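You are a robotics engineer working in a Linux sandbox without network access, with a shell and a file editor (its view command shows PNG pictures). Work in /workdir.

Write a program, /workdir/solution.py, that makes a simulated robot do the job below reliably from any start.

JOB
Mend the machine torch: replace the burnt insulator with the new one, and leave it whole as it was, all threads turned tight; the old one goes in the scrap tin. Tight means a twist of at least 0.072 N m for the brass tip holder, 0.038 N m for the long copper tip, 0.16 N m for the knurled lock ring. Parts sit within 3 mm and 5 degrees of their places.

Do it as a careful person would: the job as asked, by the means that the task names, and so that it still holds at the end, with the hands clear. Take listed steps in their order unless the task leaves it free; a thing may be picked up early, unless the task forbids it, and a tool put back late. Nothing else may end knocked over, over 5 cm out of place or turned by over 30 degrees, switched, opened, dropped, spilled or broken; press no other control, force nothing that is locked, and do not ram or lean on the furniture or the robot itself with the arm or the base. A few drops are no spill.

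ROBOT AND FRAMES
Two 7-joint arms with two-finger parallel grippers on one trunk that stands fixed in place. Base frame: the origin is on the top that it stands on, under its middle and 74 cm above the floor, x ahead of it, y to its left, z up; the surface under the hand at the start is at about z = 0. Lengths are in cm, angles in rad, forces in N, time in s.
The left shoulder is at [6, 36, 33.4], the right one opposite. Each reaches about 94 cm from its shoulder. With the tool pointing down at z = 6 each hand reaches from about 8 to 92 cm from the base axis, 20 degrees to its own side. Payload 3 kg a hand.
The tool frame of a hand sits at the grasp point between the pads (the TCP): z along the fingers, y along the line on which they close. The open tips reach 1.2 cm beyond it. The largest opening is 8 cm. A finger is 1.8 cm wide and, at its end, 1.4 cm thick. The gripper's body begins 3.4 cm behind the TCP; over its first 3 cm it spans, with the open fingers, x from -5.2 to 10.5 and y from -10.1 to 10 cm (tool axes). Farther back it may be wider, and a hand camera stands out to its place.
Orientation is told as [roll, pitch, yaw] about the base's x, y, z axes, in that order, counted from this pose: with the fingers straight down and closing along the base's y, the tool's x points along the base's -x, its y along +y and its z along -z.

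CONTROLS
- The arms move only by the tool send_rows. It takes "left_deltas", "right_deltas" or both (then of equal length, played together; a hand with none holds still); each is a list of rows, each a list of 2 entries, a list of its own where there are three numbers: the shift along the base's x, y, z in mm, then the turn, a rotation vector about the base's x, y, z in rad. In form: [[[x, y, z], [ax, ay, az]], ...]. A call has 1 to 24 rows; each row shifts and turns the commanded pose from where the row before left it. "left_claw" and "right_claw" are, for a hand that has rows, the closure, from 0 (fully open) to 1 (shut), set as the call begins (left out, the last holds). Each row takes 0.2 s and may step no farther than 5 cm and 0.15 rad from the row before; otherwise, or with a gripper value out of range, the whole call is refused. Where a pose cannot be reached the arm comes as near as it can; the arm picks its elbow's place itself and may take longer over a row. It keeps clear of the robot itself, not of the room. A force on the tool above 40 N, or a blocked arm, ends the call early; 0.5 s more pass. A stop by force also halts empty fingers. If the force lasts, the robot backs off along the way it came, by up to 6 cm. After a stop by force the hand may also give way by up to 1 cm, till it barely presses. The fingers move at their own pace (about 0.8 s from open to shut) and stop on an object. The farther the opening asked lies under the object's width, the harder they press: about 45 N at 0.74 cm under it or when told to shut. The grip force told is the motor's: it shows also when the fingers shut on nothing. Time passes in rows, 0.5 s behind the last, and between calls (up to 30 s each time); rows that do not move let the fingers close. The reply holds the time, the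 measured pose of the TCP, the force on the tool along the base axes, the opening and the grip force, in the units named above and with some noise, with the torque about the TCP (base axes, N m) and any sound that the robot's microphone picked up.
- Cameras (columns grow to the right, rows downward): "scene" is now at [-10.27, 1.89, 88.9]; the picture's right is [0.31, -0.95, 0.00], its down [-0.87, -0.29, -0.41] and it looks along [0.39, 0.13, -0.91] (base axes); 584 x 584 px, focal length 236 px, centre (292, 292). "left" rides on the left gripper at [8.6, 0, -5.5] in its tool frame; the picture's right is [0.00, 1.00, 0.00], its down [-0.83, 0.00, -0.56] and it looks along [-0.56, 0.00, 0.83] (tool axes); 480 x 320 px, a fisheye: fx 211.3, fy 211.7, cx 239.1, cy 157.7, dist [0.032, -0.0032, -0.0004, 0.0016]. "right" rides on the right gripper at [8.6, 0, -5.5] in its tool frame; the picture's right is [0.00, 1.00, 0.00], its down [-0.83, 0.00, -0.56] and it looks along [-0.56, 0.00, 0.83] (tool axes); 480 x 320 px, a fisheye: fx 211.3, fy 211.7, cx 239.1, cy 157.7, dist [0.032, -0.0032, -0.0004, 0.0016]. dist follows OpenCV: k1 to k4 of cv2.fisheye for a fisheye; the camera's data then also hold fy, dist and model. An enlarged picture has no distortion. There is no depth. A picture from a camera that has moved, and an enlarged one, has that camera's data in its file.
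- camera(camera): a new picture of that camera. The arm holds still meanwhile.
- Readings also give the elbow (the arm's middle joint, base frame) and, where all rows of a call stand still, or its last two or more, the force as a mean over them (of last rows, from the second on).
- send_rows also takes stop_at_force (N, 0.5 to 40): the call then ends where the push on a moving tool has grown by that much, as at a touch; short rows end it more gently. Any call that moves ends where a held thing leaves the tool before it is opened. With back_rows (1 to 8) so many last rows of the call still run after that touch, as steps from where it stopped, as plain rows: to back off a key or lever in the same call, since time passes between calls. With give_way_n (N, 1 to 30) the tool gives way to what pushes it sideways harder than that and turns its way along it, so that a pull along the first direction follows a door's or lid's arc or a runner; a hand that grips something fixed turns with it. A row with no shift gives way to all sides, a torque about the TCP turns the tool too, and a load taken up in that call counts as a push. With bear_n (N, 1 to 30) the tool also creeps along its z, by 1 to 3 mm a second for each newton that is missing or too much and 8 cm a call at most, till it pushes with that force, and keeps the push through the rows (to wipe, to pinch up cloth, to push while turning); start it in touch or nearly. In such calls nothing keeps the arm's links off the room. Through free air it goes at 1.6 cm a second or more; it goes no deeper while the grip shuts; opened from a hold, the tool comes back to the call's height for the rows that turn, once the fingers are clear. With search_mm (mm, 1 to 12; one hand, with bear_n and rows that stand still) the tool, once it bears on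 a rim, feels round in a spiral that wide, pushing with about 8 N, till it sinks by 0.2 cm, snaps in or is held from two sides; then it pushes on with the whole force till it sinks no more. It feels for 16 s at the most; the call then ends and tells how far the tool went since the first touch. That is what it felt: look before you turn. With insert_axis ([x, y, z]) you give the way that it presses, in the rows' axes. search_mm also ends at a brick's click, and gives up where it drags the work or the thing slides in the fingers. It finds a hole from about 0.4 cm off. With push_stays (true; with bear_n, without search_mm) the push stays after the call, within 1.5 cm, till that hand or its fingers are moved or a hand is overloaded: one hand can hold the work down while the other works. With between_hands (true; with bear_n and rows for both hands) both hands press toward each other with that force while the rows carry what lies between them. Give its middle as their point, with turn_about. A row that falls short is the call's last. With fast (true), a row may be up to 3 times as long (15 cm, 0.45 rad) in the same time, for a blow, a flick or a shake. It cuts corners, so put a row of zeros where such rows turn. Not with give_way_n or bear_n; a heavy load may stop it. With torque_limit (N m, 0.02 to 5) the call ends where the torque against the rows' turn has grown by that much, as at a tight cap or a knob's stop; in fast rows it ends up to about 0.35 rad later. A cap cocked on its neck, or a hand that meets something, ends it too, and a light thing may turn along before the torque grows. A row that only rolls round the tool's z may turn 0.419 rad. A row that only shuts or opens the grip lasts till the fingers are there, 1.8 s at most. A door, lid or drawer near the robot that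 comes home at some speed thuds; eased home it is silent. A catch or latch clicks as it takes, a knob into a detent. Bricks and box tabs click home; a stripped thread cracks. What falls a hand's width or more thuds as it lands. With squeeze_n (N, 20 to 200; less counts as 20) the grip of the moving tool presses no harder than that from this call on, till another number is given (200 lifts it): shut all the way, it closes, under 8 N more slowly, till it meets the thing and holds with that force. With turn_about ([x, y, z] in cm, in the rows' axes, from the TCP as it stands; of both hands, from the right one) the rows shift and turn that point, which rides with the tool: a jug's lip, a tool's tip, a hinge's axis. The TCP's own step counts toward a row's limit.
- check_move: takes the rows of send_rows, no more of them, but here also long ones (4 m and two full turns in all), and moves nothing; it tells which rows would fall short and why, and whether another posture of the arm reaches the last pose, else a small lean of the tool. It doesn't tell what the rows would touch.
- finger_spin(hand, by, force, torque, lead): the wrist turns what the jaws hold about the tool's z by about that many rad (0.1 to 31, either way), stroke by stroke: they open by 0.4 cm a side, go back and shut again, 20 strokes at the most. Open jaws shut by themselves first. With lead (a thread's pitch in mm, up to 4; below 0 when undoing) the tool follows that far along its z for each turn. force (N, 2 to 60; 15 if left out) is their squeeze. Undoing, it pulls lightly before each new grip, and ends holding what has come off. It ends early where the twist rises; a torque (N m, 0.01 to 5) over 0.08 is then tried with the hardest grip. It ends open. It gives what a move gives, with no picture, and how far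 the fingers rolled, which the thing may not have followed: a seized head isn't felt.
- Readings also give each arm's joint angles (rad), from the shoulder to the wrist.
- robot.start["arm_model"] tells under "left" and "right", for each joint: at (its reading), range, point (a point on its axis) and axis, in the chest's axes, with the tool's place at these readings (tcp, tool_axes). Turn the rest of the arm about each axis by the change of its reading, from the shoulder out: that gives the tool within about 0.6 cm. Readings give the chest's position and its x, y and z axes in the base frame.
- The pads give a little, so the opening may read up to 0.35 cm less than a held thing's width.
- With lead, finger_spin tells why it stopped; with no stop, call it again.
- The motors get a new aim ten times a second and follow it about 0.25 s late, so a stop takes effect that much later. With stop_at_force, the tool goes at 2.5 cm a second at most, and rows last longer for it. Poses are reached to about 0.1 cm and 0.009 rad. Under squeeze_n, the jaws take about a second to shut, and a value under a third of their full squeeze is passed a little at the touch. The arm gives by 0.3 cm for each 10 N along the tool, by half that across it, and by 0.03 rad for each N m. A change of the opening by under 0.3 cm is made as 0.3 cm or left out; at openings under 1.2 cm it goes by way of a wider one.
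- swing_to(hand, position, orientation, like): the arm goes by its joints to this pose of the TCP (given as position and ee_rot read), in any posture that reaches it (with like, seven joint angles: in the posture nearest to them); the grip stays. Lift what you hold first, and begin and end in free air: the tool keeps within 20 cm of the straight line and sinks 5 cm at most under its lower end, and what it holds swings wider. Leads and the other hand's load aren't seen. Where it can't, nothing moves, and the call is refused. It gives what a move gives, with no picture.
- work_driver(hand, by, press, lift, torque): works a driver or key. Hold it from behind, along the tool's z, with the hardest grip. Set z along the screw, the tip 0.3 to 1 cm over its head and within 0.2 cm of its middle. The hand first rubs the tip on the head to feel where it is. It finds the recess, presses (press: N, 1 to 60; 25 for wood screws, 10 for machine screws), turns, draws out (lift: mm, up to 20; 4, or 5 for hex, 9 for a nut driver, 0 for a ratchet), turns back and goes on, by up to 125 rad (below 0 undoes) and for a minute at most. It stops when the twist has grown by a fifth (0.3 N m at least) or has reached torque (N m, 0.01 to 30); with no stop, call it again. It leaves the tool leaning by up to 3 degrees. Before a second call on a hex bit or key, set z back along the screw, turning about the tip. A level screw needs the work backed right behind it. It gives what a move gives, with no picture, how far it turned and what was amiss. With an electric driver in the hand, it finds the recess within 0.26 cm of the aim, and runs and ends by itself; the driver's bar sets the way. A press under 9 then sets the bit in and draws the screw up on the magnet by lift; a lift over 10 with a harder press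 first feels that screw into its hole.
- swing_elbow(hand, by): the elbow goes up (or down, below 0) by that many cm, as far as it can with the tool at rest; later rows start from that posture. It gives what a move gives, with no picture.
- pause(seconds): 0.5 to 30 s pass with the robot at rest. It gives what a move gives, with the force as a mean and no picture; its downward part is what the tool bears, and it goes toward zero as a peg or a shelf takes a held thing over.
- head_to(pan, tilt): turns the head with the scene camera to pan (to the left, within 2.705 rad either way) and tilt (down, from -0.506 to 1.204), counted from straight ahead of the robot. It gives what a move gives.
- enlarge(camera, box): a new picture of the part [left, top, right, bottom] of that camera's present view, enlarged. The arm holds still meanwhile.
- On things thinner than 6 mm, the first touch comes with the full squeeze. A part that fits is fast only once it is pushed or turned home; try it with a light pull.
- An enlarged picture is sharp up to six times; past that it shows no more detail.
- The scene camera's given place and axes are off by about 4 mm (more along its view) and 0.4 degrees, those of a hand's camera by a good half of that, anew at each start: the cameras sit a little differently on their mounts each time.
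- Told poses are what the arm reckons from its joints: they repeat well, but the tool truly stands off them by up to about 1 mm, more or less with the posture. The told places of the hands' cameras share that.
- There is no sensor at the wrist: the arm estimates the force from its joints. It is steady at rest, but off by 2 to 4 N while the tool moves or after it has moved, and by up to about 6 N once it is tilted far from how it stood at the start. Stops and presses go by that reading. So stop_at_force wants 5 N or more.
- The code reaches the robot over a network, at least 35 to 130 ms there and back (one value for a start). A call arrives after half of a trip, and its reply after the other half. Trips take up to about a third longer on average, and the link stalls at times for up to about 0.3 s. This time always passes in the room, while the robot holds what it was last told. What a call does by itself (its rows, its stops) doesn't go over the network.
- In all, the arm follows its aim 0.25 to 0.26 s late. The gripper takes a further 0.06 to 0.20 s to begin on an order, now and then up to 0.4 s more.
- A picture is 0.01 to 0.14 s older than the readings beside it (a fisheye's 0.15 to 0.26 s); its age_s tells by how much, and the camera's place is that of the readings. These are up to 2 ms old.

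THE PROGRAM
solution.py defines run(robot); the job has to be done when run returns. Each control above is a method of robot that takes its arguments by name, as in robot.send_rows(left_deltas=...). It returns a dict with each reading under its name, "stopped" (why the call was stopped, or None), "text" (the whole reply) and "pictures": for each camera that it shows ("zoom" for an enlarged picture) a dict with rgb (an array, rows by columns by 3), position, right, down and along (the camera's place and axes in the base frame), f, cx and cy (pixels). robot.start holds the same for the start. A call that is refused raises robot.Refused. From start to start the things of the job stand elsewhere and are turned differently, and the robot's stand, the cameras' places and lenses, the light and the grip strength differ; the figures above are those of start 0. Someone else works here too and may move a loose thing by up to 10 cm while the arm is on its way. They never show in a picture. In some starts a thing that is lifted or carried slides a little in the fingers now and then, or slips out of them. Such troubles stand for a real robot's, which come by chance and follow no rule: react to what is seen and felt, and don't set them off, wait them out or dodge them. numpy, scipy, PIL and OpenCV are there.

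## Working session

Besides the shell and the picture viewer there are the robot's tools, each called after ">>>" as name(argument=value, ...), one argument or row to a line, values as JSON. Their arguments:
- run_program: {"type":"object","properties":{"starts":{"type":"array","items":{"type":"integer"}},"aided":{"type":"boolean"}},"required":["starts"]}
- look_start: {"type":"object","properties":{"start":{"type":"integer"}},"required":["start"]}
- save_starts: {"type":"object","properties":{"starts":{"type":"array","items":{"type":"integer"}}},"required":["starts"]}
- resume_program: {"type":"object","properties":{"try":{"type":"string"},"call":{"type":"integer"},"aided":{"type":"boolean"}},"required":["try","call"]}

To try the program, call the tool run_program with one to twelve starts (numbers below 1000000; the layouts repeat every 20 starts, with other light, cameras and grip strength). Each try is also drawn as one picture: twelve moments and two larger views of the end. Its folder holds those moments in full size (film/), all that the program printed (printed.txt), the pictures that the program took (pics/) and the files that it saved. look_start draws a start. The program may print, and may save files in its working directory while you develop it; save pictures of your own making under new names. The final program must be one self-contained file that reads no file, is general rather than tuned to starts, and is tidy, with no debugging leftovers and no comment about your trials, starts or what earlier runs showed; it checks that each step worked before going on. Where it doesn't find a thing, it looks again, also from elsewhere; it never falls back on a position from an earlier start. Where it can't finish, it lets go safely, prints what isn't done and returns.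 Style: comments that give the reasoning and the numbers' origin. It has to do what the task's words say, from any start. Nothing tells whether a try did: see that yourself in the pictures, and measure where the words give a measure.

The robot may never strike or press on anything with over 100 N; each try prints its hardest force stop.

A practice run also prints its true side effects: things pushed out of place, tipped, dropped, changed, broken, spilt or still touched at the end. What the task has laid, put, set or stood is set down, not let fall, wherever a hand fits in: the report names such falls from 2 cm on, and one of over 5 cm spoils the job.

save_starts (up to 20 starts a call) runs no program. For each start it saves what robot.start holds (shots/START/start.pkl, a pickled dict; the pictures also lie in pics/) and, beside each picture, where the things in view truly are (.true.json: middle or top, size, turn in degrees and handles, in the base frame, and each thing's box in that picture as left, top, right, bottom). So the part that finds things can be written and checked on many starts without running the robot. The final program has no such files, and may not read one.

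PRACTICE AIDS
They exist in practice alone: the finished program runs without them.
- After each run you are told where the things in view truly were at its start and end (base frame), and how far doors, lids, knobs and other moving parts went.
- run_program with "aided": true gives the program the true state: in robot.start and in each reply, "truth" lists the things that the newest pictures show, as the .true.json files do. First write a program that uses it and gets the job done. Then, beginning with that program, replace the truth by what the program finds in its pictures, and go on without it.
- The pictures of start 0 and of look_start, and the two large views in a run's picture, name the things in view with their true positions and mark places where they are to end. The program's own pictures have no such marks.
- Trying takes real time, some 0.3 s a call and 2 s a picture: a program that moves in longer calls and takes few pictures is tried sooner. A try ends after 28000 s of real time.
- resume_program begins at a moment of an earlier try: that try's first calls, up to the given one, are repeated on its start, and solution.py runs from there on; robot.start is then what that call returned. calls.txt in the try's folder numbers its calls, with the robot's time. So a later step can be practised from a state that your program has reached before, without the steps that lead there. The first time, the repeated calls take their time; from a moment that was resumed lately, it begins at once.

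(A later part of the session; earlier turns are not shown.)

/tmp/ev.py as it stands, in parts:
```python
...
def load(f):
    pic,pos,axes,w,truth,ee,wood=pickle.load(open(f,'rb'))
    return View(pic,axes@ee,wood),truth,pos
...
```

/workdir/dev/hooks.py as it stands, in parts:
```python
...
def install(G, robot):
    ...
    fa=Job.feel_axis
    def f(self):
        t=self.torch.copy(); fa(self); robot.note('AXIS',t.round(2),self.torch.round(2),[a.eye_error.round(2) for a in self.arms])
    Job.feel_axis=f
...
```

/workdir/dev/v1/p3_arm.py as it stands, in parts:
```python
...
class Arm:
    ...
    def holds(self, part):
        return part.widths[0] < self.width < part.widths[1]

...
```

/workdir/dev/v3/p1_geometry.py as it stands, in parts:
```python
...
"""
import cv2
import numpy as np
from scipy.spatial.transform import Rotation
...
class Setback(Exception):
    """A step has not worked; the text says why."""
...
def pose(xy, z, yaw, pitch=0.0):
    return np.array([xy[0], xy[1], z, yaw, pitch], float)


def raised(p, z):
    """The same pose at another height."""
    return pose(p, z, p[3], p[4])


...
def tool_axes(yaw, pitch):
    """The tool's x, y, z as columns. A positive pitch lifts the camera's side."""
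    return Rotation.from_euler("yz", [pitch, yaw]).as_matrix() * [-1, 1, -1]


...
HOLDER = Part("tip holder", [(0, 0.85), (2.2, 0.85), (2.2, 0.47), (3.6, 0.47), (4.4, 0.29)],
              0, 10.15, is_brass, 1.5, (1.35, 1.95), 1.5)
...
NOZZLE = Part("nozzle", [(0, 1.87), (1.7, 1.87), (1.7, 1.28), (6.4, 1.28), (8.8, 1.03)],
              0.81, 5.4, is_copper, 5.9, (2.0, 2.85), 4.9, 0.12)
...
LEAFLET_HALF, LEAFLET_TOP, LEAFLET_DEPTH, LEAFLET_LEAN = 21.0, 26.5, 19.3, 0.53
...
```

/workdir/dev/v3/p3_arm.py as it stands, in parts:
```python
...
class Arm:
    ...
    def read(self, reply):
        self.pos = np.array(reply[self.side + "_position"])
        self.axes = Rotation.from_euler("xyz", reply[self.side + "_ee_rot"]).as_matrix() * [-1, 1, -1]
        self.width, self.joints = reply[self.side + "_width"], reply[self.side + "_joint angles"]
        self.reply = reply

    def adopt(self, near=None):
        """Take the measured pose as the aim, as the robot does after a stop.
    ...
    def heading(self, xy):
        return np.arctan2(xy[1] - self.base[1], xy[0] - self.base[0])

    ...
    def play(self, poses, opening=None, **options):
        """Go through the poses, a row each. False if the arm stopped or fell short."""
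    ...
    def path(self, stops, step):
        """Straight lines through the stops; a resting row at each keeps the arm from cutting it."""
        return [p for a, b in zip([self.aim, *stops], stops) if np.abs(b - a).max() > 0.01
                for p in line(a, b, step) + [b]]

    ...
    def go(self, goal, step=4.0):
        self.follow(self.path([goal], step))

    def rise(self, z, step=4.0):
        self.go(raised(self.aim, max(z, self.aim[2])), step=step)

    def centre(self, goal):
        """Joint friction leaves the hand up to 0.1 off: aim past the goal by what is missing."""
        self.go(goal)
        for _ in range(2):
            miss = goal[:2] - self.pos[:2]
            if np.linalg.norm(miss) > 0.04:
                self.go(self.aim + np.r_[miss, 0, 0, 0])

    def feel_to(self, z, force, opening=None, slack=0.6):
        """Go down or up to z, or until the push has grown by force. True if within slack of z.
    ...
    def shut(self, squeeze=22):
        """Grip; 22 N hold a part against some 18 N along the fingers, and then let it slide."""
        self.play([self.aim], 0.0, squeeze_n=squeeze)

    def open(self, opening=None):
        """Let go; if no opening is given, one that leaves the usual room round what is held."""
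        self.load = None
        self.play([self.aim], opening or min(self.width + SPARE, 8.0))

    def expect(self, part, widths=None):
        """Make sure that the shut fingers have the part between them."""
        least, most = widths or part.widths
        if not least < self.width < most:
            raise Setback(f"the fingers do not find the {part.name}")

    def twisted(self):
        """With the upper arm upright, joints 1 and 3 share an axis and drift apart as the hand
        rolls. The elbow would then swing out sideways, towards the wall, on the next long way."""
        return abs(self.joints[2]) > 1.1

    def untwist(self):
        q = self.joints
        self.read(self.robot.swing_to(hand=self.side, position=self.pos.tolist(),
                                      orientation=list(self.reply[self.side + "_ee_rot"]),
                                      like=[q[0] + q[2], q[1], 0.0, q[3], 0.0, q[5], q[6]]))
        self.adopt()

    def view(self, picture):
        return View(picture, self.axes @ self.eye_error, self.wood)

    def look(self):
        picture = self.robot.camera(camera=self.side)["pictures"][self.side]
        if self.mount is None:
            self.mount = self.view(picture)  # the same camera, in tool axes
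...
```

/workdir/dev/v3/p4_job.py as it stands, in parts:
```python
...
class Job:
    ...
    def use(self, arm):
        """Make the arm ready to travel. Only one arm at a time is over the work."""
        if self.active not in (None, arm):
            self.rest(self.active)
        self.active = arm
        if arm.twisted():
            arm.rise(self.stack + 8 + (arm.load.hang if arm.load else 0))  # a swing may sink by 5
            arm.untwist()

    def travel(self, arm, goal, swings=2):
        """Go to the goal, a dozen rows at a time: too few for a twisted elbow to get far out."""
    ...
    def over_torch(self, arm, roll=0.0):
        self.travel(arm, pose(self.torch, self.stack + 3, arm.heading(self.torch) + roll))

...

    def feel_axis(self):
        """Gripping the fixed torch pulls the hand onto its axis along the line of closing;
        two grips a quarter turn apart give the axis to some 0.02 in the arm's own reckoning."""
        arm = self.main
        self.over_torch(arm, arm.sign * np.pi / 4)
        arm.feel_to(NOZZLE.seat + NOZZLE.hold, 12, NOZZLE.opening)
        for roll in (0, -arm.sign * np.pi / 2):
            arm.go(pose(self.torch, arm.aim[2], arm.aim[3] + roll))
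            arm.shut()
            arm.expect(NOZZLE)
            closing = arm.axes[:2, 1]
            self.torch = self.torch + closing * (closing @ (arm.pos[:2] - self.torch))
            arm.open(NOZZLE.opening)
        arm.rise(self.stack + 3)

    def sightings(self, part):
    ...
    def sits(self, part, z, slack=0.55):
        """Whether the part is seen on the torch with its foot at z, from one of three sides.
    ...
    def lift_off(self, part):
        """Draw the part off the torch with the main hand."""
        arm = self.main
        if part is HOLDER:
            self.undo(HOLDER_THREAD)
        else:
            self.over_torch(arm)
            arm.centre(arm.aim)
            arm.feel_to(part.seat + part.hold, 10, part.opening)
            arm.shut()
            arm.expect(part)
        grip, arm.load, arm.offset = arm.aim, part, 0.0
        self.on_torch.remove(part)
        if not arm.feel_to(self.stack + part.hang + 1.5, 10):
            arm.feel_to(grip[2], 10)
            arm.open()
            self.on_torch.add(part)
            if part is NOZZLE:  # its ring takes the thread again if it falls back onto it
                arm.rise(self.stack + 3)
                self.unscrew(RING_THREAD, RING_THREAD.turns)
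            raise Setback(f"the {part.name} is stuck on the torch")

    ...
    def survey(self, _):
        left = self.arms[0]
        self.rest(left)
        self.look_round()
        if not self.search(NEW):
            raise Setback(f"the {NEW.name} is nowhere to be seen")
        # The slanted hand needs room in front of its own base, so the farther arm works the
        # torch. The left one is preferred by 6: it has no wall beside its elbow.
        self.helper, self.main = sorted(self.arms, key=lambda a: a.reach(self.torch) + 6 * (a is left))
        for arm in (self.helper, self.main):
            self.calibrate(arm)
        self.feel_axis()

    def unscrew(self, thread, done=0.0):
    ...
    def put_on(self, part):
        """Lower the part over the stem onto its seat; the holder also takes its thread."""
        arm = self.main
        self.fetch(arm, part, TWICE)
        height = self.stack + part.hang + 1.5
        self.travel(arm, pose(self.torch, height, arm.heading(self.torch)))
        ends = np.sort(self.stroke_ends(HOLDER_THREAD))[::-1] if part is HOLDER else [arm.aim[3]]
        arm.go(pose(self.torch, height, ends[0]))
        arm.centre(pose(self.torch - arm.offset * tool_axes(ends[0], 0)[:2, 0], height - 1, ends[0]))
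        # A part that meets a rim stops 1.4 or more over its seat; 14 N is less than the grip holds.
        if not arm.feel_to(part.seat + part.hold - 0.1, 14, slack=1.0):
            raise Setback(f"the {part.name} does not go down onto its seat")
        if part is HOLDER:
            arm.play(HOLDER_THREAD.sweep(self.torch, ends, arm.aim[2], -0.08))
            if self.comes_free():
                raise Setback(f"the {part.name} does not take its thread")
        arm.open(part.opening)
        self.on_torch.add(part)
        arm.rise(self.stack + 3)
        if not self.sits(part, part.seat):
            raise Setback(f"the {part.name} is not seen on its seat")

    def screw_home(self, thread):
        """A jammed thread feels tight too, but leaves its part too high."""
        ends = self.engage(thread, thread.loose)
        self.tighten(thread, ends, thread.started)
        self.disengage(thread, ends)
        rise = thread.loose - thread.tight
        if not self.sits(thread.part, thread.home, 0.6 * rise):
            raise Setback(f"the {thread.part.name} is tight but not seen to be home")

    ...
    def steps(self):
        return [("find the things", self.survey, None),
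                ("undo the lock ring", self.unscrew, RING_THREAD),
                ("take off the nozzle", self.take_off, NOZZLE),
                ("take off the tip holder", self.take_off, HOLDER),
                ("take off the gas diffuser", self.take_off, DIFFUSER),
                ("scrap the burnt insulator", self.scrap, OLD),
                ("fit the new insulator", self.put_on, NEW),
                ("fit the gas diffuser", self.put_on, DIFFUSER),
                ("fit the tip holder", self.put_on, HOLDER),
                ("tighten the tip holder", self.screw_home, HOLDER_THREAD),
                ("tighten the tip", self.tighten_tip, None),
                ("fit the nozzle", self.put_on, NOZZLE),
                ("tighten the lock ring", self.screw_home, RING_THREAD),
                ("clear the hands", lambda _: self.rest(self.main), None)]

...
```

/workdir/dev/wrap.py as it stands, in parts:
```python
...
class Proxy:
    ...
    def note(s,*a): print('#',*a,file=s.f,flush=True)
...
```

```bash
cd /workdir && sed -n '500,530p' runs/028_start68/log.txt | sed 's/stops so far.*//' | sed -E 's/ E\[[^]]*\] Q\[[^]]*\]//' | cut -c1-260; echo ...; sed -n '550,560p;600,609p;652,660p' runs/028_start68/log.txt | sed 's/stops so far.*//' | sed -E 's/ E\[[^]]*\] Q\[[^]]*\]//; s/stopped in row ([0-9]+).{0,150}/STOP\1 /' | cut -c1-220; cat runs/029_start60/printed.txt | head -30; cat /tmp/sw.py | head -40
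```

```text
387 send_r r t754.5 p[17.85,10.91,8.86] e[0.0,0.002,2.498] F[-0.9,-1.4,-3.5] T[0.31,-0.2,0.07] w2.63 g20.0   noz[17.8,10.9,7.3] y-94 t0 ring[17.8,11.0,2.9] y-37 t0
388 check_ r  every row is in reach 
389 send_r r t757.8 p[22.97,9.82,26.94] e[0.007,0.002,1.976] F[-1.4,-0.7,-0.8] T[-0.23,-0.2,0.19] w2.63 g19.9   noz[22.9,9.8,25.4] y-124 t0 ring[22.9,9.9,21.0] y-67 t0
390 send_r r t760.4 p[31.92,7.96,26.84] e[0.003,0.0,1.044] F[-0.7,-0.4,-1.6] T[0.09,-0.35,0.1] w2.63 g20.2   noz[31.9,8.0,25.3] y-177 t0 ring[32.0,8.0,20.8] y-121 t0
391 send_r r t761.4 p[31.93,7.97,25.84] e[0.003,0.0,1.044] F[-0.1,0.5,-1.4] T[0.08,-0.23,0.15] w2.63 g19.9   noz[31.9,8.0,24.3] y-177 t0 ring[32.0,8.0,19.8] y-121 t0
392 send_r r t762.4 p[31.93,7.97,25.84] e[0.003,0.0,1.044] F[-0.1,0.5,-1.5] T[0.09,-0.25,0.16] w2.63 g20.2   
393 send_r r t763.4 p[31.85,8.0,25.85] e[0.003,0.0,1.044] F[0.3,1.2,-1.7] T[0.05,-0.21,0.15] w2.63 g19.8   noz[31.8,8.0,24.3] y-177 t0 ring[31.9,8.1,19.9] y-121 t0
394 send_r r t768.7 p[31.9,8.05,16.69] e[0.003,0.0,1.044] F[-0.5,-0.5,-0.7] T[0.09,-0.1,0.28] w2.63 g20.3 stop_at_force=14  noz[31.9,8.1,15.2] y-177 t0 ring[31.9,8.1,10.7] y-121 t0
395 send_r r t770.6 p[31.84,8.05,15.52] e[0.0,-0.002,1.044] F[-0.5,-0.1,-1.1] T[0.06,-0.33,0.12] w2.66 g19.7 stop_at_force=14 stopped in row 6 (right hand): the force on the tool changed by as much as was asked; the commanded pose now lies on the row's line, a
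396 send_r r t772.8 p[31.97,8.08,13.85] e[0.0,-0.002,1.035] F[-0.5,-0.4,-0.4] T[-0.08,-0.29,0.13] w2.63 g20.2 stop_at_force=14 stopped in row 8 (right hand): the force on the tool changed by as much as was asked; the commanded pose now lies on the row's line, 
# feel_to 11.20 14 -> False
# !! put_on Setback the nozzle does not go down onto its seat
# >> recover nozzle
397 send_r r t778.1 p[31.84,8.07,22.92] e[0.0,-0.002,1.035] F[0.4,-0.2,-2.3] T[-0.16,-0.22,0.2] w2.63 g19.8 stop_at_force=10  noz[31.8,8.0,21.5] y-178 t1 ring[31.8,8.0,17.0] y-122 t1
398 send_r r t780.9 p[31.88,8.02,26.85] e[0.0,-0.002,1.035] F[0.0,-1.7,-3.7] T[-0.02,-0.36,0.02] w2.63 g20.0 stop_at_force=10  noz[31.8,8.0,25.4] y-178 t1 ring[31.8,7.9,21.0] y-122 t1
# feel_to 26.85 10 -> True
# >> park r r
399 check_ r  every row is in reach 
# grips r nozzle [32.0,-6.0,5.9] L(0.00,0.00) -> L[32.0,-6.0,5.9,0.46,0.0]
# >> set_down r [32.0,-6.0,5.9,0.46,0.0]
400 check_ r  every row is in reach 
401 send_r r t784.3 p[31.88,-5.99,16.85] e[0.003,0.003,0.471] F[-0.6,-0.8,-0.9] T[0.12,-0.24,0.32] w2.63 g19.9   noz[31.8,-6.0,15.4] y150 t1 ring[31.7,-6.1,11.0] y-154 t1
402 send_r r t785.5 p[31.87,-6.04,11.89] e[0.003,0.003,0.471] F[-0.8,-1.1,-0.8] T[0.03,-0.16,0.35] w2.63 g19.7   noz[31.8,-6.1,10.4] y150 t1 ring[31.7,-6.1,6.0] y-154 t1
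403 send_r r t789.7 p[31.93,-5.94,5.88] e[0.003,0.003,0.471] F[-1.5,-0.7,1.3] T[-0.1,-0.34,0.11] w2.63 g19.5 stop_at_force=6 stopped in row 18 (right hand): the force on the tool changed by as much as was asked; the commanded pose now lies on the row's line, a
# feel_to 5.60 6 -> True
404 send_r r t791.0 p[31.93,-5.94,5.87] e[0.003,0.003,0.471] F[-1.0,-0.8,0.9] T[-0.09,-0.36,0.1] w4.03 g0.1   noz[31.8,-6.0,4.4] y150 t0
405 send_r r t792.2 p[31.93,-6.02,11.05] e[0.003,0.003,0.471] F[0.6,-0.2,-1.3] T[-0.03,-0.04,0.38] w4.03 g0.1   
406 send_r r t793.6 p[31.9,-5.98,17.58] e[0.003,0.003,0.471] F[0.0,-1.2,-0.9] T[-0.06,-0.22,0.22] w4.03 g0.1   
407 check_ r  every row is in reach 
408 send_r r t796.8 p[54.01,-42.09,37.96] e[0.0,0.004,0.0] F[-0.7,1.0,0.2] T[-0.31,-0.37,0.32] w4.03 g0.0   
409 send_r r t797.6 p[54.0,-42.05,37.97] e[-0.002,0.002,0.002] F[-0.7,1.0,0.2] T[-0.3,-0.37,0.31] w4.03 g0.0   
...
424 send_r r t821.1 p[31.84,0.92,26.99] e[0.004,0.002,1.54] F[-1.2,-2.1,-1.7] T[0.04,-0.3,0.4] w2.56 g19.2   noz[31.8,1.0,25.5] y123 t0 ring[31.8,1.0,21.1] y178 t0
425 send_r r t823.0 p[31.87,8.0,26.84] e[0.0,0.0,1.047] F[-0.8,-0.9,-1.2] T[-0.11,-0.29,0.23] w2.56 g19.3   noz[31.9,8.1,25.4] y95 t0 ring[31.9,8.0,20.9] y150 t0
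426 send_r r t824.0 p[31.84,7.89,25.86] e[0.0,0.0,1.047] F[-0.6,-1.8,-0.7] T[0.1,-0.02,0.26] w2.56 g19.3   noz[31.9,8.0,24.4] y95 t0 ring[31.9,7.9,19.9] y150 t0
427 send_r r t825.0 p[31.88,7.99,25.81] e[0.0,0.0,1.047] F[-0.9,-1.9,-1.0] T[0.11,-0.1,0.25] w2.56 g19.5   noz[31.9,8.1,24.4] y95 t0 ring[31.9,8.0,19.9] y150 t0
428 send_r r t830.4 p[31.89,8.01,16.68] e[0.0,0.002,1.038] F[-0.2,-0.6,-0.3] T[-0.13,-0.15,0.28] w2.52 g19.3 stop_at_force=14  noz[31.9,8.1,15.2] y94 t0 ring[31.9,8.0,10.8] y150 t0
429 send_r r t832.2 p[31.93,8.05,15.39] e[0.0,0.002,1.04] F[0.2,-0.1,-1.7] T[0.09,-0.2,0.26] w2.52 g18.6 stop_at_force=14 STOP6 1.9,8.1,14.0] y96 t2 ring[31.9,7.9,9.6] y151 t2
430 send_r r t833.6 p[31.95,8.04,15.39] e[0.0,0.0,1.04] F[-0.5,1.2,-0.1] T[-0.07,-0.21,0.27] w2.52 g18.7 stop_at_force=14 STOP4 1.9,8.0,14.0] y96 t2 ring[31.8,7.9,9.6] y151 t2
# feel_to 11.20 14 -> False
# !! put_on Setback the nozzle does not go down onto its seat
# >> recover nozzle
431 send_r r t839.0 p[31.93,8.02,24.49] e[0.0,0.0,1.039] F[-0.9,-0.3,-3.3] T[-0.06,-0.06,0.05] w2.52 g18.7 stop_at_force=10  noz[31.9,8.0,23.1] y96 t2 ring[31.8,7.9,18.7] y151 t2
460 send_r r t885.4 p[31.88,7.97,26.84] e[0.002,0.002,1.037] F[-1.1,-0.9,-2.4] T[0.2,-0.26,0.31] w2.66 g20.3   noz[31.8,8.0,25.3] y5 t0 ring[31.9,8.0,20.9] y61 t0
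461 send_r r t886.4 p[31.88,8.01,25.85] e[0.002,0.0,1.038] F[0.3,0.6,-0.4] T[-0.12,-0.21,0.29] w2.66 g20.0   noz[31.8,8.0,24.4] y5 t0 ring[31.9,8.0,19.9] y61 t0
462 send_r r t887.4 p[32.03,8.06,25.81] e[0.002,0.002,1.037] F[-0.9,0.3,-0.7] T[-0.12,-0.31,0.19] w2.66 g19.6   noz[32.0,8.0,24.3] y5 t0 ring[32.0,8.0,19.9] y61 t0
463 send_r r t888.4 p[31.86,7.98,25.84] e[0.002,0.0,1.037] F[-0.5,0.4,-1.1] T[-0.06,-0.25,0.26] w2.66 g20.1   noz[31.8,8.0,24.3] y5 t0 ring[31.9,8.0,19.9] y61 t0
464 send_r r t893.8 p[31.86,8.04,16.72] e[0.0,0.0,1.037] F[0.2,-1.6,-0.5] T[0.07,-0.19,0.27] w2.66 g19.7 stop_at_force=14  noz[31.8,8.0,15.2] y5 t0 ring[31.9,8.0,10.8] y61 t0
465 send_r r t895.6 p[31.88,8.01,15.49] e[0.003,0.002,1.037] F[0.0,1.1,-2.3] T[-0.23,-0.33,0.25] w2.66 g19.5 stop_at_force=14 STOP6 1.8,8.0,14.1] y5 t0 ring[31.9,8.0,9.6] y61 t0
466 send_r r t897.0 p[31.85,8.09,15.41] e[-0.007,0.0,1.039] F[0.2,-0.7,-2.2] T[0.09,-0.2,0.19] w2.66 g19.7 stop_at_force=14 STOP4 1.8,8.0,14.1] y5 t1 ring[31.9,7.9,9.6] y60 t1
# feel_to 11.20 14 -> False
# !! put_on Setback the nozzle does not go down onto its seat
# >> recover nozzle
498 send_r r t952.6 p[31.97,8.0,26.83] e[0.007,0.005,1.04] F[-1.2,-1.1,-0.4] T[0.1,-0.33,0.17] w2.52 g19.7   noz[32.0,8.0,25.4] y-84 t0 ring[32.0,8.0,20.9] y-30 t0
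499 send_r r t953.6 p[31.97,8.0,25.85] e[0.005,0.003,1.04] F[-0.8,-1.0,0.2] T[0.11,-0.27,0.29] w2.52 g19.7   noz[31.9,8.0,24.4] y-84 t0 ring[32.0,8.0,19.9] y-30 t0
500 send_r r t954.6 p[31.96,7.99,25.85] e[0.007,0.005,1.04] F[-0.8,-1.0,0.2] T[0.09,-0.26,0.29] w2.52 g20.2   
501 send_r r t955.6 p[31.86,8.03,25.8] e[0.007,0.005,1.04] F[-0.4,-0.7,-1.0] T[0.11,-0.23,0.29] w2.52 g20.0   noz[31.8,8.0,24.3] y-84 t0 ring[31.9,8.1,19.9] y-30 t0
502 send_r r t961.2 p[31.83,8.06,17.66] e[0.007,0.005,1.04] F[-0.2,0.4,-1.5] T[0.02,-0.12,0.19] w2.52 g19.7 stop_at_force=14 STOP24 .8,8.0,16.2] y-84 t2 ring[31.7,7.9,11.8] y-30 t2
503 send_r r t962.6 p[31.86,8.1,17.62] e[-0.003,0.0,1.04] F[-0.7,-0.6,-2.3] T[0.13,-0.26,0.14] w2.52 g21.3 stop_at_force=14 STOP4 31.8,7.9,11.8] y-29 t2
# feel_to 11.20 14 -> False
# !! put_on Setback the nozzle does not go down onto its seat
# >> recover nozzle
57.9 [-0.967, 0.276, 1.932, 2.478, -0.368, 0.796, -0.517] [32.05, -2.01, 22.55] [15.59, 36.4, 64.61] [[52.7, -10.3, 13.3]]
58.8 [-0.894, 0.333, 1.859, 2.473, -0.449, 0.82, -0.459] [32.08, -2.01, 22.53] [17.3, 37.39, 64.0] [[52.7, -10.3, 13.3]]
59.6 [-0.878, 0.353, 1.845, 2.471, -0.471, 0.827, -0.443] [32.07, -2.01, 22.55] [17.68, 37.71, 63.79] [[52.7, -10.3, 13.3]]
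60.3 [-0.85, 0.386, 1.819, 2.466, -0.513, 0.843, -0.412] [32.07, -2.03, 22.55] [18.62, 38.2, 63.41] [[52.7, -10.3, 13.3]]
61.1 [-0.838, 0.4, 1.808, 2.464, -0.532, 0.85, -0.398] [32.08, -2.04, 22.55] [19.01, 38.52, 63.3] [[52.7, -10.3, 13.3]]
61.9 [-0.829, 0.415, 1.799, 2.463, -0.55, 0.857, -0.386] [32.07, -2.03, 22.55] [19.41, 38.69, 63.11] [[52.7, -10.3, 13.3]]
62.7 [-0.819, 0.433, 1.791, 2.461, -0.571, 0.866, -0.37] [32.06, -2.04, 22.56] [19.8, 39.01, 62.8] [[52.7, -10.3, 13.3]]
: [0.4, 0.6, 1.6]
right_torque: [-0.17, -0.14, -0.13]
right_width: 8.0
right_finger_force: 0.1
right_joint angles: [-0.236, -0.225, 0.103, 2.194, 0.028, 1.175, -0.145]
right_elbow: [7.1, -35.41, 66.0]
chest position: [0.0, -0.01, 33.38]
chest axes: [[1.0, 0.0, 0.0], [0.0, 1.0, 0.0], [0.0, 0.0, 1.0]]
import sys; sys.path.insert(0,'/workdir/dev')
from kin import fk,np
G={}; exec(open('/workdir/dev/p1_geometry.py').read(),G)
leaf=G['easel'](np.array([43.18,-13.28,-1.3]))
for h,a,b in [('left',[-0.967,0.276,1.932,2.478,-0.368,0.796,-0.517],[0.92,-0.1,0.0,2.48,-0.0,0.8,-0.8]),
  ('right',[-1.3,0.5,2.3,2.4,-0.4,1.1,-0.3],[1.0,-0.3,0.0,2.4,0.0,1.0,-0.6]),('left',[2.9,0.8,-1.8,2.6,1.0,1.1,-0.9],[1.0,-0.2,0.1,2.6,0.0,0.7,-0.2]),
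  ('left',[-1.1,0.6,2.1,2.7,-0.6,0.9,0.1],[1.0,-0.3,-0.0,2.7,-0.0,0.7,-0.4]),('left',[-0.2,0.6,1.4,2.2,-0.7,1.0,-1.1],[0.8,0.1,0.3,2.2,-0.1,0.8,-1.6])]:
    print(h)
    for t in np.linspace(0,1,5):
        x,R,P,A=fk(h,np.array(a)*(1-t)+np.array(b)*t); H=x+G['HAND']@R.T
        print('  ',x.round(1),R[:,2].round(2),'leaf',leaf(H).min().round(1),'low',H[:,2].min().round(1))
```

```bash
cd /workdir && python dev/sum.py 028 | grep -v '^    ' | cut -c1-200; python dev/sum.py 026 | grep -v '^    ' | cut -c1-200; grep -h '^# level' runs/028_*/log.txt | awk '{print $3, $NF}' | sort | awk '{a[$1]=a[$1]" "$2} END{for(k in a) print k, a[k]}'
```

```text
028_start61 axis [-1.3 -0.1] Ey -36.0 ins T T T T lv 7.05 8.02 10.0 9.72 5.45 4.60 fit 0.5 loc 0.59 picks 4 srch 1 untw 1
028_start62 axis  Ey -37.0 ins T T T T lv 6.00 6.21 6.09 6.00 6.18 6.00 6.03 6.24 6.12 6.99 7.96 10.0 9.60 5.42 4.87 fit 0.09 loc 0.59 picks 8 srch 4 untw 2
028_start63 axis  Ey -37.0 ins T T T T lv 7.23 8.02 10.0 9.63 5.48 4.96 fit 0.56 loc 0.6 picks 5 srch 1 untw 1
028_start64 axis [-0.4  0.1] Ey -40.0 ins T T T T lv 7.14 7.90 10.0 9.51 5.45 5.05 fit 0.52 loc 0.61 picks 4 srch 1 untw 2
028_start65 axis  Ey -36.0 ins T T T T lv 7.08 8.05 10.0 9.63 5.45 4.96 fit 0.56 loc 0.61 picks 6 srch 1 untw 2
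028_start66 axis [-0.7 -0.6] Ey -47.0 ins T T T T lv 7.11 7.96 10.0 9.66 5.42 4.99 fit 0.49 loc 0.6 picks 6 srch 1 untw 2
028_start67 axis [-0.7 -0.4] Ey -39.0 ins T T T T lv 6.15 6.03 6.06 6.96 7.90 9.93 9.54 5.39 4.66 fit 0.04 loc 0.61 picks 8 srch 2 untw 3
028_start68 axis [-0.9  0.2] Ey -43.0 ins T T T F F F F F F T lv 6.99 7.84 9.99 9.51 5.36 4.90 fit 0.65 loc 0.6 picks 11 srch 1 untw 7
028_start70 axis [-0.6 -0.1] Ey -38.0 ins T T T T lv 6.21 6.03 6.15 6.99 7.93 10.0 9.51 5.36 4.45 fit 0.64 loc 0.58 picks 7 srch 2 untw 3
028_start71 axis  Ey -37.0 ins T T T F T lv 6.99 7.90 9.99 9.66 5.54 4.60 fit 0.55 loc 0.59 picks 6 srch 1 untw 1
028_start74 axis  Ey -37.0 ins T T T T lv 7.14 7.00 7.00 7.03 7.93 10.0 9.63 5.45 4.84 fit 0.03 loc 0.59 picks 6 srch 2 untw 2
028_start78 axis [-0.2 -0.1] Ey -40.0 ins T T T T lv 7.02 7.96 9.93 9.57 5.39 4.75 fit 0.37 loc 0.6 picks 5 srch 1 untw 2
026_start41 axis [-0.8  0. ] Ey -37.0 ins  lv  fit 0 loc 0.61 picks 5 srch 1 untw 1
026_start42 axis  Ey -37.0 ins  lv  fit 0 loc 0.58 picks 3 srch 1 untw 1
026_start43 axis  Ey -37.0 ins  lv  fit 0 loc 0.61 picks 5 srch 1 untw 2
026_start45 axis  Ey -37.0 ins  lv  fit 0 loc 0.6 picks 7 srch 3 untw 1
026_start46 axis  Ey -38.0 ins  lv  fit 0 loc 0.72 picks 0 srch 1 untw 1
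026_start47 axis [ -10.1 -140.2] Ey -39.0 ins  lv  fit 0 loc 0.59 picks 6 srch 1 untw 2
026_start48 axis  Ey -40.0 ins  lv  fit 0 loc 0.62 picks 0 srch 1 untw 0
026_start53 axis [0.9 0.1] Ey -44.0 ins  lv  fit 0 loc 0.6 picks 5 srch 1 untw 2
026_start54 axis  Ey -37.0 ins  lv  fit 0 loc 0.66 picks 0 srch 1 untw 0
026_start55 axis [-0.6 -0.2] Ey -38.0 ins  lv  fit 0 loc 0.61 picks 4 srch 2 untw 3
026_start57 axis  Ey -37.0 ins  lv  fit 0 loc 0.6 picks 5 srch 1 untw 2
026_start58 axis  Ey -44.0 ins  lv  fit 0 loc 0.75 picks 6 srch 7 untw 1
lock  (4.45,0.50) (4.60,0.48) (4.60,0.49) (4.66,0.52) (4.75,0.51) (4.84,0.48) (4.87,0.48) (4.90,0.54) (4.96,0.49) (4.96,0.51) (4.99,0.46) (5.05,0.50)
new  (6.00,0.36) (6.00,0.36) (6.00,0.38) (6.03,0.37) (6.03,0.40) (6.03,0.40) (6.06,0.42) (6.09,0.37) (6.12,0.38) (6.15,0.39) (6.15,0.39) (6.18,0.36) (6.21,0.35) (6.21,0.40) (6.24,0.34) (6.96,0.62) (6.99,0.55) (6.99,0.56) (6.99,0.60) (6.99,0.62) (7.02,0.60) (7.05,0.66) (7.08,0.57) (7.11,0.49) (7.14,0.57) (7.14,0.58) (7.23,0.53)
tip  (10.02,0.68) (10.02,0.70) (10.02,0.72) (10.02,0.73) (10.02,0.74) (10.05,0.71) (10.05,0.71) (10.08,0.69) (9.51,0.72) (9.51,0.76) (9.51,0.79) (9.54,0.77) (9.57,0.77) (9.60,0.69) (9.63,0.74) (9.63,0.74) (9.63,0.76) (9.66,0.73) (9.66,0.74) (9.72,0.76) (9.93,0.78) (9.93,0.79) (9.99,0.65) (9.99,0.76)
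nozzle  (5.36,0.78) (5.36,0.79) (5.39,0.80) (5.39,0.81) (5.42,0.74) (5.42,0.79) (5.45,0.78) (5.45,0.78) (5.45,0.79) (5.45,0.81) (5.48,0.74) (5.54,0.80)
gas  (7.00,0.29) (7.00,0.34) (7.03,0.35) (7.84,0.67) (7.90,0.58) (7.90,0.61) (7.90,0.62) (7.93,0.53) (7.93,0.62) (7.96,0.54) (7.96,0.58) (7.96,0.60) (8.02,0.56) (8.02,0.57) (8.05,0.60)
```

```bash
cd /workdir && python - <<'P'
import re
def sub(path, old, new):
    s=open(path).read(); assert s.count(old)==1,(path,old,s.count(old)); open(path,'w').write(s.replace(old,new))
A='dev/p3_arm.py'; J='dev/p4_job.py'
sub(A,'''    def centre(self, goal):
        """Joint friction leaves the hand up to 0.1 off: aim past the goal by what is missing."""
        self.go(goal)
        for _ in range(2):
            miss = goal[:2] - self.pos[:2]
            if np.linalg.norm(miss) > 0.04:
                self.go(self.aim + np.r_[miss, 0, 0, 0])

''','')
sub(A,'''    def untwist(self):
        q = self.joints
        self.read(self.robot.swing_to(hand=self.side, position=self.pos.tolist(),
                                      orientation=list(self.reply[self.side + "_ee_rot"]),
                                      like=[q[0] + q[2], q[1], 0.0, q[3], 0.0, q[5], q[6]]))
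        self.adopt()
''','''    def untwist(self):
        """Swing to the same pose with the twist taken out. A swing may stray far and sink by 5,
        and a load hangs by up to 7, so it is made high over the tallest thing."""
        self.play(self.path([raised(self.aim, max(self.aim[2], LEAFLET_TOP + 13))], 3.0))
        q = self.joints
        order = dict(hand=self.side, position=self.pos.tolist(), orientation=list(self.reply[self.side + "_ee_rot"]),
                     like=[q[0] + q[2], q[1], 0.0, q[3], 0.0, q[5], q[6]])
        for _ in range(4):
            with contextlib.suppress(self.robot.Refused):  # its planner does not find the way every time
                self.read(self.robot.swing_to(**order))
                return self.adopt()
        raise Setback(f"the {self.side} arm finds no way out of its twist")
''')
sub('dev/p1_geometry.py','import cv2\n','import contextlib\n\nimport cv2\n')
sub(J,'''        if arm.twisted():
            arm.rise(self.stack + 8 + (arm.load.hang if arm.load else 0))  # a swing may sink by 5
            arm.untwist()
''','''        if arm.twisted():
            arm.untwist()
''')
sub(J,'''    def feel_axis(self):
        """Gripping the fixed torch pulls the hand onto its axis along the line of closing;
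        two grips a quarter turn apart give the axis to some 0.02 in the arm's own reckoning."""
        arm = self.main
        self.over_torch(arm, arm.sign * np.pi / 4)
        arm.feel_to(NOZZLE.seat + NOZZLE.hold, 12, NOZZLE.opening)
        for roll in (0, -arm.sign * np.pi / 2):
            arm.go(pose(self.torch, arm.aim[2], arm.aim[3] + roll))
            arm.shut()
            arm.expect(NOZZLE)
            closing = arm.axes[:2, 1]
            self.torch = self.torch + closing * (closing @ (arm.pos[:2] - self.torch))
            arm.open(NOZZLE.opening)
        arm.rise(self.stack + 3)
''','''    def feel_axis(self, part):
        """Gripping a part that is screwed down pulls the hand onto the torch's axis along the line
        of closing, so two grips a quarter turn apart give the axis in the arm's own reckoning:
        to 0.1 on the nozzle, which gives a little, and to 0.03 on the holder."""
        arm = self.main
        self.over_torch(arm, arm.sign * np.pi / 4)
        arm.feel_to(part.seat + part.hold, 12, part.opening)
        for roll in (0, -arm.sign * np.pi / 2):
            arm.go(pose(self.torch, arm.aim[2], arm.aim[3] + roll))
            arm.shut()
            arm.expect(part)
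            closing = arm.axes[:2, 1]
            self.torch = self.torch + closing * (closing @ (arm.pos[:2] - self.torch))
            arm.open(part.opening)
        arm.rise(self.stack + 3)
''')
sub(J,'        self.feel_axis()\n','        self.feel_axis(NOZZLE)\n')
sub(J,'''            self.over_torch(arm)
            arm.centre(arm.aim)
''','''            self.over_torch(arm)
''')
sub(J,'''        arm.go(pose(self.torch, height, ends[0]))
        arm.centre(pose(self.torch - arm.offset * tool_axes(ends[0], 0)[:2, 0], height - 1, ends[0]))
        # A part that meets a rim stops 1.4 or more over its seat; 14 N is less than the grip holds.
        if not arm.feel_to(part.seat + part.hold - 0.1, 14, slack=1.0):
            raise Setback(f"the {part.name} does not go down onto its seat")
''','''        axis = self.torch - arm.offset * tool_axes(ends[0], 0)[:2, 0]
        # The parts have a play of 0.1. One that meets a rim stops 1.4 or more over its seat, and is
        # tried again by that play to one side after another. 14 N is less than the grip holds.
        for shift in [0, *[0.11 * np.array([np.cos(a), np.sin(a)]) for a in 2.4 * np.arange(6)]]:
            arm.go(pose(axis + shift, arm.aim[2], ends[0]))
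            if arm.feel_to(part.seat + part.hold - 0.1, 14, slack=1.0):
                break
            arm.rise(arm.aim[2] + 0.5)
        else:
            raise Setback(f"the {part.name} does not go down onto its seat")
''')
sub(J,'''        height = self.stack + part.hang + 1.5
        self.travel(arm, pose(self.torch, height, arm.heading(self.torch)))
''','''        self.travel(arm, pose(self.torch, self.stack + part.hang + 1.5, arm.heading(self.torch)))
''')
sub(J,'''        """A jammed thread feels tight too, but leaves its part too high."""''',
      '''        """A thread that jams in its first turns feels tight too, but leaves its part too high."""''')
sub(J,'''        rise = thread.loose - thread.tight
        if not self.sits(thread.part, thread.home, 0.6 * rise):''','''        if not self.sits(thread.part, thread.home, thread.loose - thread.tight - 0.25):''')
sub(J,'''                ("take off the tip holder", self.take_off, HOLDER),''','''                ("feel for the stem's axis", lambda _: self.feel_axis(HOLDER), None),
                ("take off the tip holder", self.take_off, HOLDER),''')
sub('dev/hooks.py','''    def f(self):
        t=self.torch.copy(); fa(self); robot.note('AXIS',''','''    def f(self,part):
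        t=self.torch.copy(); fa(self,part); robot.note('AXIS',''')
P
ls dev/tweak.py 2>/dev/null; dev/build.sh dev && wc -l solution.py
```

```text
1319 solution.py
```

>>> run_program(
  starts=[68,71,60,47,72,73,75,76,77,79,59,69],
  aided=true,
)

```text
start 68: the program ran to its end; ended at 1031 s after 537 calls; force stops 0; side effects: none; picture: runs/030_start68/film.png
truly, at the start (base frame, cm): new insulator middle [33.6, -18.9, 0.5], turned 87.0 degrees; long copper nozzle middle [32.0, 8.0, 9.8], turned -90.0 degrees; long copper tip middle [32.0, 8.0, 12.5], turned -90.0 degrees; knurled lock ring middle [32.0, 8.0, 5.4], turned -90.0 degrees; scrap tin top [36.0, 23.0, 0.4], turned -121.0 degrees; torch leaflet middle [62.1, 13.0, 13.3], turned -102.0 degrees; scrap tin middle [36.0, 23.0, 1.5], turned -121.0 degrees; mug middle [66.0, 56.0, 4.8], turned 50.0 degrees
truly, at the end (base frame, cm): new insulator middle [32.0, 8.0, 7.5], turned 23.0 degrees; long copper nozzle middle [32.0, 8.0, 9.8], turned 180.0 degrees; long copper tip middle [32.0, 8.0, 12.5], turned 27.0 degrees; knurled lock ring middle [32.0, 8.0, 5.4], turned -122.0 degrees; burnt insulator middle [35.9, 23.3, 0.9], turned -31.0 degrees; scrap tin top [36.0, 23.0, 0.4], turned -121.0 degrees; mug middle [66.0, 56.0, 4.8], turned 50.0 degrees; torch leaflet middle [62.1, 13.0, 13.3], turned -102.0 degrees
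The torch is mended and tight, and the burnt insulator is in the tin.

start 71: the program ran to its end; ended at 1007 s after 513 calls; force stops 0; side effects: none; picture: runs/030_start71/film.png
truly, at the start (base frame, cm): new insulator middle [29.8, -18.3, 0.5], turned -86.0 degrees; long copper nozzle middle [32.0, -2.0, 9.8], turned -90.0 degrees; long copper tip middle [32.0, -2.0, 12.5], turned -90.0 degrees; knurled lock ring middle [32.0, -2.0, 5.4], turned -90.0 degrees; scrap tin top [22.0, 12.1, 0.4], turned -126.0 degrees; torch leaflet middle [59.6, -3.8, 13.3], turned -108.0 degrees; scrap tin middle [22.0, 12.1, 1.5], turned -126.0 degrees
truly, at the end (base frame, cm): new insulator middle [32.0, -2.0, 7.5], turned -39.0 degrees; long copper nozzle middle [32.0, -2.0, 9.8], turned -174.0 degrees; long copper tip middle [32.0, -2.0, 12.5], turned 173.0 degrees; knurled lock ring middle [32.0, -2.0, 5.4], turned -163.0 degrees; burnt insulator middle [22.1, 12.1, 0.9], turned 164.0 degrees; scrap tin top [22.0, 12.1, 0.4], turned -126.0 degrees; mug middle [66.0, 46.0, 4.8], turned 50.0 degrees
The torch is mended and tight, and the burnt insulator is in the tin.

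start 60: the program ran to its end; ended at 960 s after 500 calls; force stops 0; side effects: none; picture: runs/030_start60/film.png
truly, at the start (base frame, cm): new insulator middle [19.9, -12.7, 0.5], turned 115.0 degrees; long copper nozzle middle [32.0, -2.0, 9.8], turned -90.0 degrees; long copper tip middle [32.0, -2.0, 12.5], turned -90.0 degrees; knurled lock ring middle [32.0, -2.0, 5.4], turned -90.0 degrees; scrap tin top [37.6, 26.0, 0.4], turned -59.0 degrees; torch leaflet middle [52.7, -10.3, 13.3], turned -73.0 degrees; mug middle [66.0, 46.0, 4.8], turned 50.0 degrees; scrap tin middle [37.6, 26.0, 1.5], turned -59.0 degrees
truly, at the end (base frame, cm): long copper nozzle middle [32.0, -2.0, 9.8], turned 179.0 degrees; brass tip holder middle [32.0, -2.0, 10.7], turned 176.0 degrees; long copper tip middle [32.0, -2.0, 12.5], turned 176.0 degrees; knurled lock ring middle [32.0, -2.0, 5.4], turned -125.0 degrees; burnt insulator middle [37.8, 25.9, 0.9], turned -38.0 degrees; scrap tin top [37.6, 26.0, 0.4], turned -59.0 degrees; mug middle [66.0, 46.0, 4.8], turned 50.0 degrees; torch leaflet middle [52.7, -10.3, 13.3], turned -73.0 degrees; scrap tin middle [37.6, 26.0, 1.5], turned -59.0 degrees
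The torch is mended and tight, and the burnt insulator is in the tin.

start 47: the program ran to its end; ended at 1013 s after 511 calls; force stops 0; side effects: none; picture: runs/030_start47/film.png
truly, at the start (base frame, cm): new insulator middle [18.2, -18.4, 0.5], turned -144.0 degrees; long copper nozzle middle [32.0, -2.0, 9.8], turned -90.0 degrees; long copper tip middle [32.0, -2.0, 12.5], turned -90.0 degrees; knurled lock ring middle [32.0, -2.0, 5.4], turned -90.0 degrees; scrap tin top [32.6, 27.9, 0.4], turned -87.0 degrees; torch leaflet middle [55.9, -0.6, 13.3], turned -91.0 degrees; scrap tin middle [32.6, 27.9, 1.5], turned -87.0 degrees; mug middle [66.0, 46.0, 4.8], turned 50.0 degrees
truly, at the end (base frame, cm): new insulator middle [32.0, -2.0, 7.5], turned -101.0 degrees; long copper nozzle middle [32.0, -2.0, 9.8], turned 178.0 degrees; knurled lock ring middle [32.0, -2.0, 5.4], turned -177.0 degrees; burnt insulator middle [32.0, 27.6, 0.9], turned -80.0 degrees; scrap tin top [32.6, 27.9, 0.4], turned -87.0 degrees; mug middle [66.0, 46.0, 4.8], turned 50.0 degrees
The torch is mended and tight, and the burnt insulator is in the tin.

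start 72: the program ran to its end; ended at 1038 s after 565 calls; force stops 0; side effects: none; picture: runs/030_start72/film.png
truly, at the start (base frame, cm): new insulator middle [31.3, -15.3, 0.5], turned -176.0 degrees; long copper nozzle middle [27.0, -2.0, 9.8], turned -90.0 degrees; long copper tip middle [27.0, -2.0, 12.5], turned -90.0 degrees; knurled lock ring middle [27.0, -2.0, 5.4], turned -90.0 degrees; scrap tin top [28.6, 17.0, 0.4], turned -57.0 degrees; torch leaflet middle [55.3, -11.2, 13.3], turned -106.0 degrees; mug middle [61.0, 46.0, 4.8], turned 50.0 degrees
truly, at the end (base frame, cm): new insulator middle [27.0, -2.0, 7.5], turned 89.0 degrees; long copper nozzle middle [27.0, -2.0, 9.8], turned 180.0 degrees; long copper tip middle [27.0, -2.0, 12.5], turned 170.0 degrees; knurled lock ring middle [27.0, -2.0, 5.4], turned -177.0 degrees; burnt insulator middle [28.3, 16.8, 0.9], turned -128.0 degrees; scrap tin top [28.6, 17.0, 0.4], turned -57.0 degrees; mug middle [61.0, 46.0, 4.8], turned 50.0 degrees; torch leaflet middle [55.3, -11.2, 13.3], turned -106.0 degrees
The torch is mended and tight, and the burnt insulator is in the tin.

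start 73: the program ran to its end; ended at 996 s after 497 calls; force stops 0; side effects: none; picture: runs/030_start73/film.png
truly, at the start (base frame, cm): new insulator middle [36.4, -16.3, 0.5], turned 116.0 degrees; long copper nozzle middle [32.0, -7.0, 9.8], turned -90.0 degrees; long copper tip middle [32.0, -7.0, 12.5], turned -90.0 degrees; knurled lock ring middle [32.0, -7.0, 5.4], turned -90.0 degrees; scrap tin top [23.7, 10.6, 0.4], turned -82.0 degrees; torch leaflet middle [52.8, 6.6, 13.3], turned -92.0 degrees; mug middle [66.0, 41.0, 4.8], turned 50.0 degrees
truly, at the end (base frame, cm): new insulator middle [32.0, -7.0, 7.5], turned 79.0 degrees; gas diffuser middle [32.0, -7.0, 8.8], turned 174.0 degrees; long copper nozzle middle [32.0, -7.0, 9.8], turned 180.0 degrees; brass tip holder middle [32.0, -7.0, 10.7], turned 173.0 degrees; long copper tip middle [32.0, -7.0, 12.5], turned 173.0 degrees; knurled lock ring middle [32.0, -7.0, 5.4], turned -177.0 degrees; burnt insulator middle [23.8, 10.4, 0.9], turned -58.0 degrees; scrap tin top [23.7, 10.6, 0.4], turned -82.0 degrees; mug middle [66.0, 41.0, 4.8], turned 50.0 degrees
The torch is mended and tight, and the burnt insulator is in the tin.

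start 75: the program ran to its end; ended at 1020 s after 546 calls; force stops 0; side effects: none; picture: runs/030_start75/film.png
truly, at the start (base frame, cm): new insulator middle [38.3, -13.8, 0.5], turned -38.0 degrees; long copper nozzle middle [27.0, -7.0, 9.8], turned -90.0 degrees; long copper tip middle [27.0, -7.0, 12.5], turned -90.0 degrees; knurled lock ring middle [27.0, -7.0, 5.4], turned -90.0 degrees; scrap tin top [19.4, 15.1, 0.4], turned -102.0 degrees; torch leaflet middle [56.5, -13.1, 13.3], turned -78.0 degrees; mug middle [61.0, 41.0, 4.8], turned 50.0 degrees
truly, at the end (base frame, cm): new insulator middle [27.0, -7.0, 7.5], turned -91.0 degrees; long copper nozzle middle [27.0, -7.0, 9.8], turned 180.0 degrees; long copper tip middle [27.0, -7.0, 12.5], turned 166.0 degrees; knurled lock ring middle [27.0, -7.0, 5.4], turned -180.0 degrees; burnt insulator middle [19.8, 15.2, 0.9], turned -79.0 degrees; scrap tin top [19.4, 15.1, 0.4], turned -102.0 degrees; mug middle [61.0, 41.0, 4.8], turned 50.0 degrees; torch leaflet middle [56.5, -13.1, 13.3], turned -78.0 degrees
The torch is mended and tight, and the burnt insulator is in the tin.

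start 76: the program ran to its end; ended at 1065 s after 548 calls; force stops 0; side effects: none; picture: runs/030_start76/film.png
truly, at the start (base frame, cm): new insulator middle [25.2, -22.7, 0.5], turned -105.0 degrees; long copper nozzle middle [32.0, -12.0, 9.8], turned -90.0 degrees; long copper tip middle [32.0, -12.0, 12.5], turned -90.0 degrees; knurled lock ring middle [32.0, -12.0, 5.4], turned -90.0 degrees; scrap tin top [21.8, 13.0, 0.4], turned -90.0 degrees; torch leaflet middle [51.7, -4.0, 13.3], turned -90.0 degrees
truly, at the end (base frame, cm): new insulator middle [32.0, -12.0, 7.5], turned 178.0 degrees; gas diffuser middle [32.0, -12.0, 8.8], turned 178.0 degrees; long copper nozzle middle [32.0, -12.0, 9.8], turned -179.0 degrees; brass tip holder middle [32.0, -12.0, 10.7], turned 167.0 degrees; long copper tip middle [32.0, -12.0, 12.5], turned 167.0 degrees; knurled lock ring middle [32.0, -12.0, 5.4], turned -68.0 degrees; burnt insulator middle [21.8, 13.1, 0.9], turned -81.0 degrees; scrap tin top [21.8, 13.0, 0.4], turned -90.0 degrees; mug middle [66.0, 36.0, 4.8], turned 50.0 degrees
The torch is mended and tight, and the burnt insulator is in the tin.

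start 77: the program ran to its end; ended at 972 s after 503 calls; force stops 0; side effects: none; picture: runs/030_start77/film.png
truly, at the start (base frame, cm): new insulator middle [24.0, -19.6, 0.5], turned 143.0 degrees; long copper nozzle middle [32.0, -12.0, 9.8], turned -90.0 degrees; long copper tip middle [32.0, -12.0, 12.5], turned -90.0 degrees; knurled lock ring middle [32.0, -12.0, 5.4], turned -90.0 degrees; scrap tin top [44.6, 12.4, 0.4], turned -101.0 degrees; torch leaflet middle [55.3, -22.3, 13.3], turned -77.0 degrees; scrap tin middle [44.6, 12.4, 1.5], turned -101.0 degrees
truly, at the end (base frame, cm): new insulator middle [32.0, -12.0, 7.5], turned -11.0 degrees; gas diffuser middle [32.0, -12.0, 8.8], turned 179.0 degrees; long copper nozzle middle [32.0, -12.0, 9.8], turned -178.0 degrees; long copper tip middle [32.0, -12.0, 12.5], turned 169.0 degrees; knurled lock ring middle [32.0, -12.0, 5.4], turned -176.0 degrees; burnt insulator middle [44.7, 12.0, 0.9], turned -69.0 degrees; scrap tin top [44.6, 12.4, 0.4], turned -101.0 degrees; torch leaflet middle [55.3, -22.3, 13.3], turned -77.0 degrees; mug middle [66.0, 36.0, 4.8], turned 50.0 degrees
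The torch is mended and tight, and the burnt insulator is in the tin.

start 79: the program ran to its end; ended at 1119 s after 587 calls; force stops 0; side effects: none; picture: runs/030_start79/film.png
truly, at the start (base frame, cm): new insulator middle [29.6, -14.7, 0.5], turned -78.0 degrees; long copper nozzle middle [27.0, 3.0, 9.8], turned -90.0 degrees; knurled lock ring middle [27.0, 3.0, 5.4], turned -90.0 degrees; scrap tin top [29.7, 19.4, 0.4], turned -85.0 degrees; torch leaflet middle [50.2, 14.6, 13.3], turned -85.0 degrees; mug middle [61.0, 51.0, 4.8], turned 50.0 degrees; scrap tin middle [29.7, 19.4, 1.5], turned -85.0 degrees
truly, at the end (base frame, cm): new insulator middle [27.0, 3.0, 7.5], turned -100.0 degrees; long copper nozzle middle [27.0, 3.0, 9.8], turned 179.0 degrees; knurled lock ring middle [27.0, 3.0, 5.4], turned -149.0 degrees; scrap tin top [29.7, 19.4, 0.4], turned -85.0 degrees; mug middle [61.0, 51.0, 4.8], turned 50.0 degrees; torch leaflet middle [50.2, 14.6, 13.3], turned -85.0 degrees
The torch is mended and tight, and the burnt insulator is in the tin.

start 59: the program ran to its end; ended at 1124 s after 588 calls; force stops 0; side effects: none; picture: runs/030_start59/film.png
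truly, at the start (base frame, cm): new insulator middle [29.6, -14.7, 0.5], turned -78.0 degrees; long copper nozzle middle [27.0, 3.0, 9.8], turned -90.0 degrees; knurled lock ring middle [27.0, 3.0, 5.4], turned -90.0 degrees; scrap tin top [29.7, 19.4, 0.4], turned -85.0 degrees; torch leaflet middle [50.2, 14.6, 13.3], turned -85.0 degrees; mug middle [61.0, 51.0, 4.8], turned 50.0 degrees; scrap tin middle [29.7, 19.4, 1.5], turned -85.0 degrees
truly, at the end (base frame, cm): new insulator middle [27.0, 3.0, 7.5], turned -4.0 degrees; long copper nozzle middle [27.0, 3.0, 9.8], turned 179.0 degrees; knurled lock ring middle [27.0, 3.0, 5.4], turned -162.0 degrees; burnt insulator middle [29.8, 19.8, 0.9], turned -79.0 degrees; scrap tin top [29.7, 19.4, 0.4], turned -85.0 degrees; mug middle [61.0, 51.0, 4.8], turned 50.0 degrees; torch leaflet middle [50.2, 14.6, 13.3], turned -85.0 degrees
The torch is mended and tight, and the burnt insulator is in the tin.

start 69: the program ran to its end; ended at 1016 s after 506 calls; force stops 0; side effects: none; picture: runs/030_start69/film.png
truly, at the start (base frame, cm): new insulator middle [28.9, -24.9, 0.5], turned -65.0 degrees; long copper nozzle middle [32.0, -2.0, 9.8], turned -90.0 degrees; long copper tip middle [32.0, -2.0, 12.5], turned -90.0 degrees; knurled lock ring middle [32.0, -2.0, 5.4], turned -90.0 degrees; scrap tin top [25.0, 20.4, 0.4], turned -106.0 degrees; torch leaflet middle [59.1, -7.3, 13.3], turned -78.0 degrees; mug middle [66.0, 46.0, 4.8], turned 50.0 degrees
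truly, at the end (base frame, cm): new insulator middle [32.0, -2.0, 7.5], turned -59.0 degrees; long copper nozzle middle [32.0, -2.0, 9.8], turned 179.0 degrees; long copper tip middle [32.0, -2.0, 12.5], turned 174.0 degrees; knurled lock ring middle [32.0, -2.0, 5.4], turned -177.0 degrees; burnt insulator middle [25.1, 20.8, 0.9], turned -6.0 degrees; scrap tin top [25.0, 20.4, 0.4], turned -106.0 degrees; mug middle [66.0, 46.0, 4.8], turned 50.0 degrees
The torch is mended and tight, and the burnt insulator is in the tin.
```

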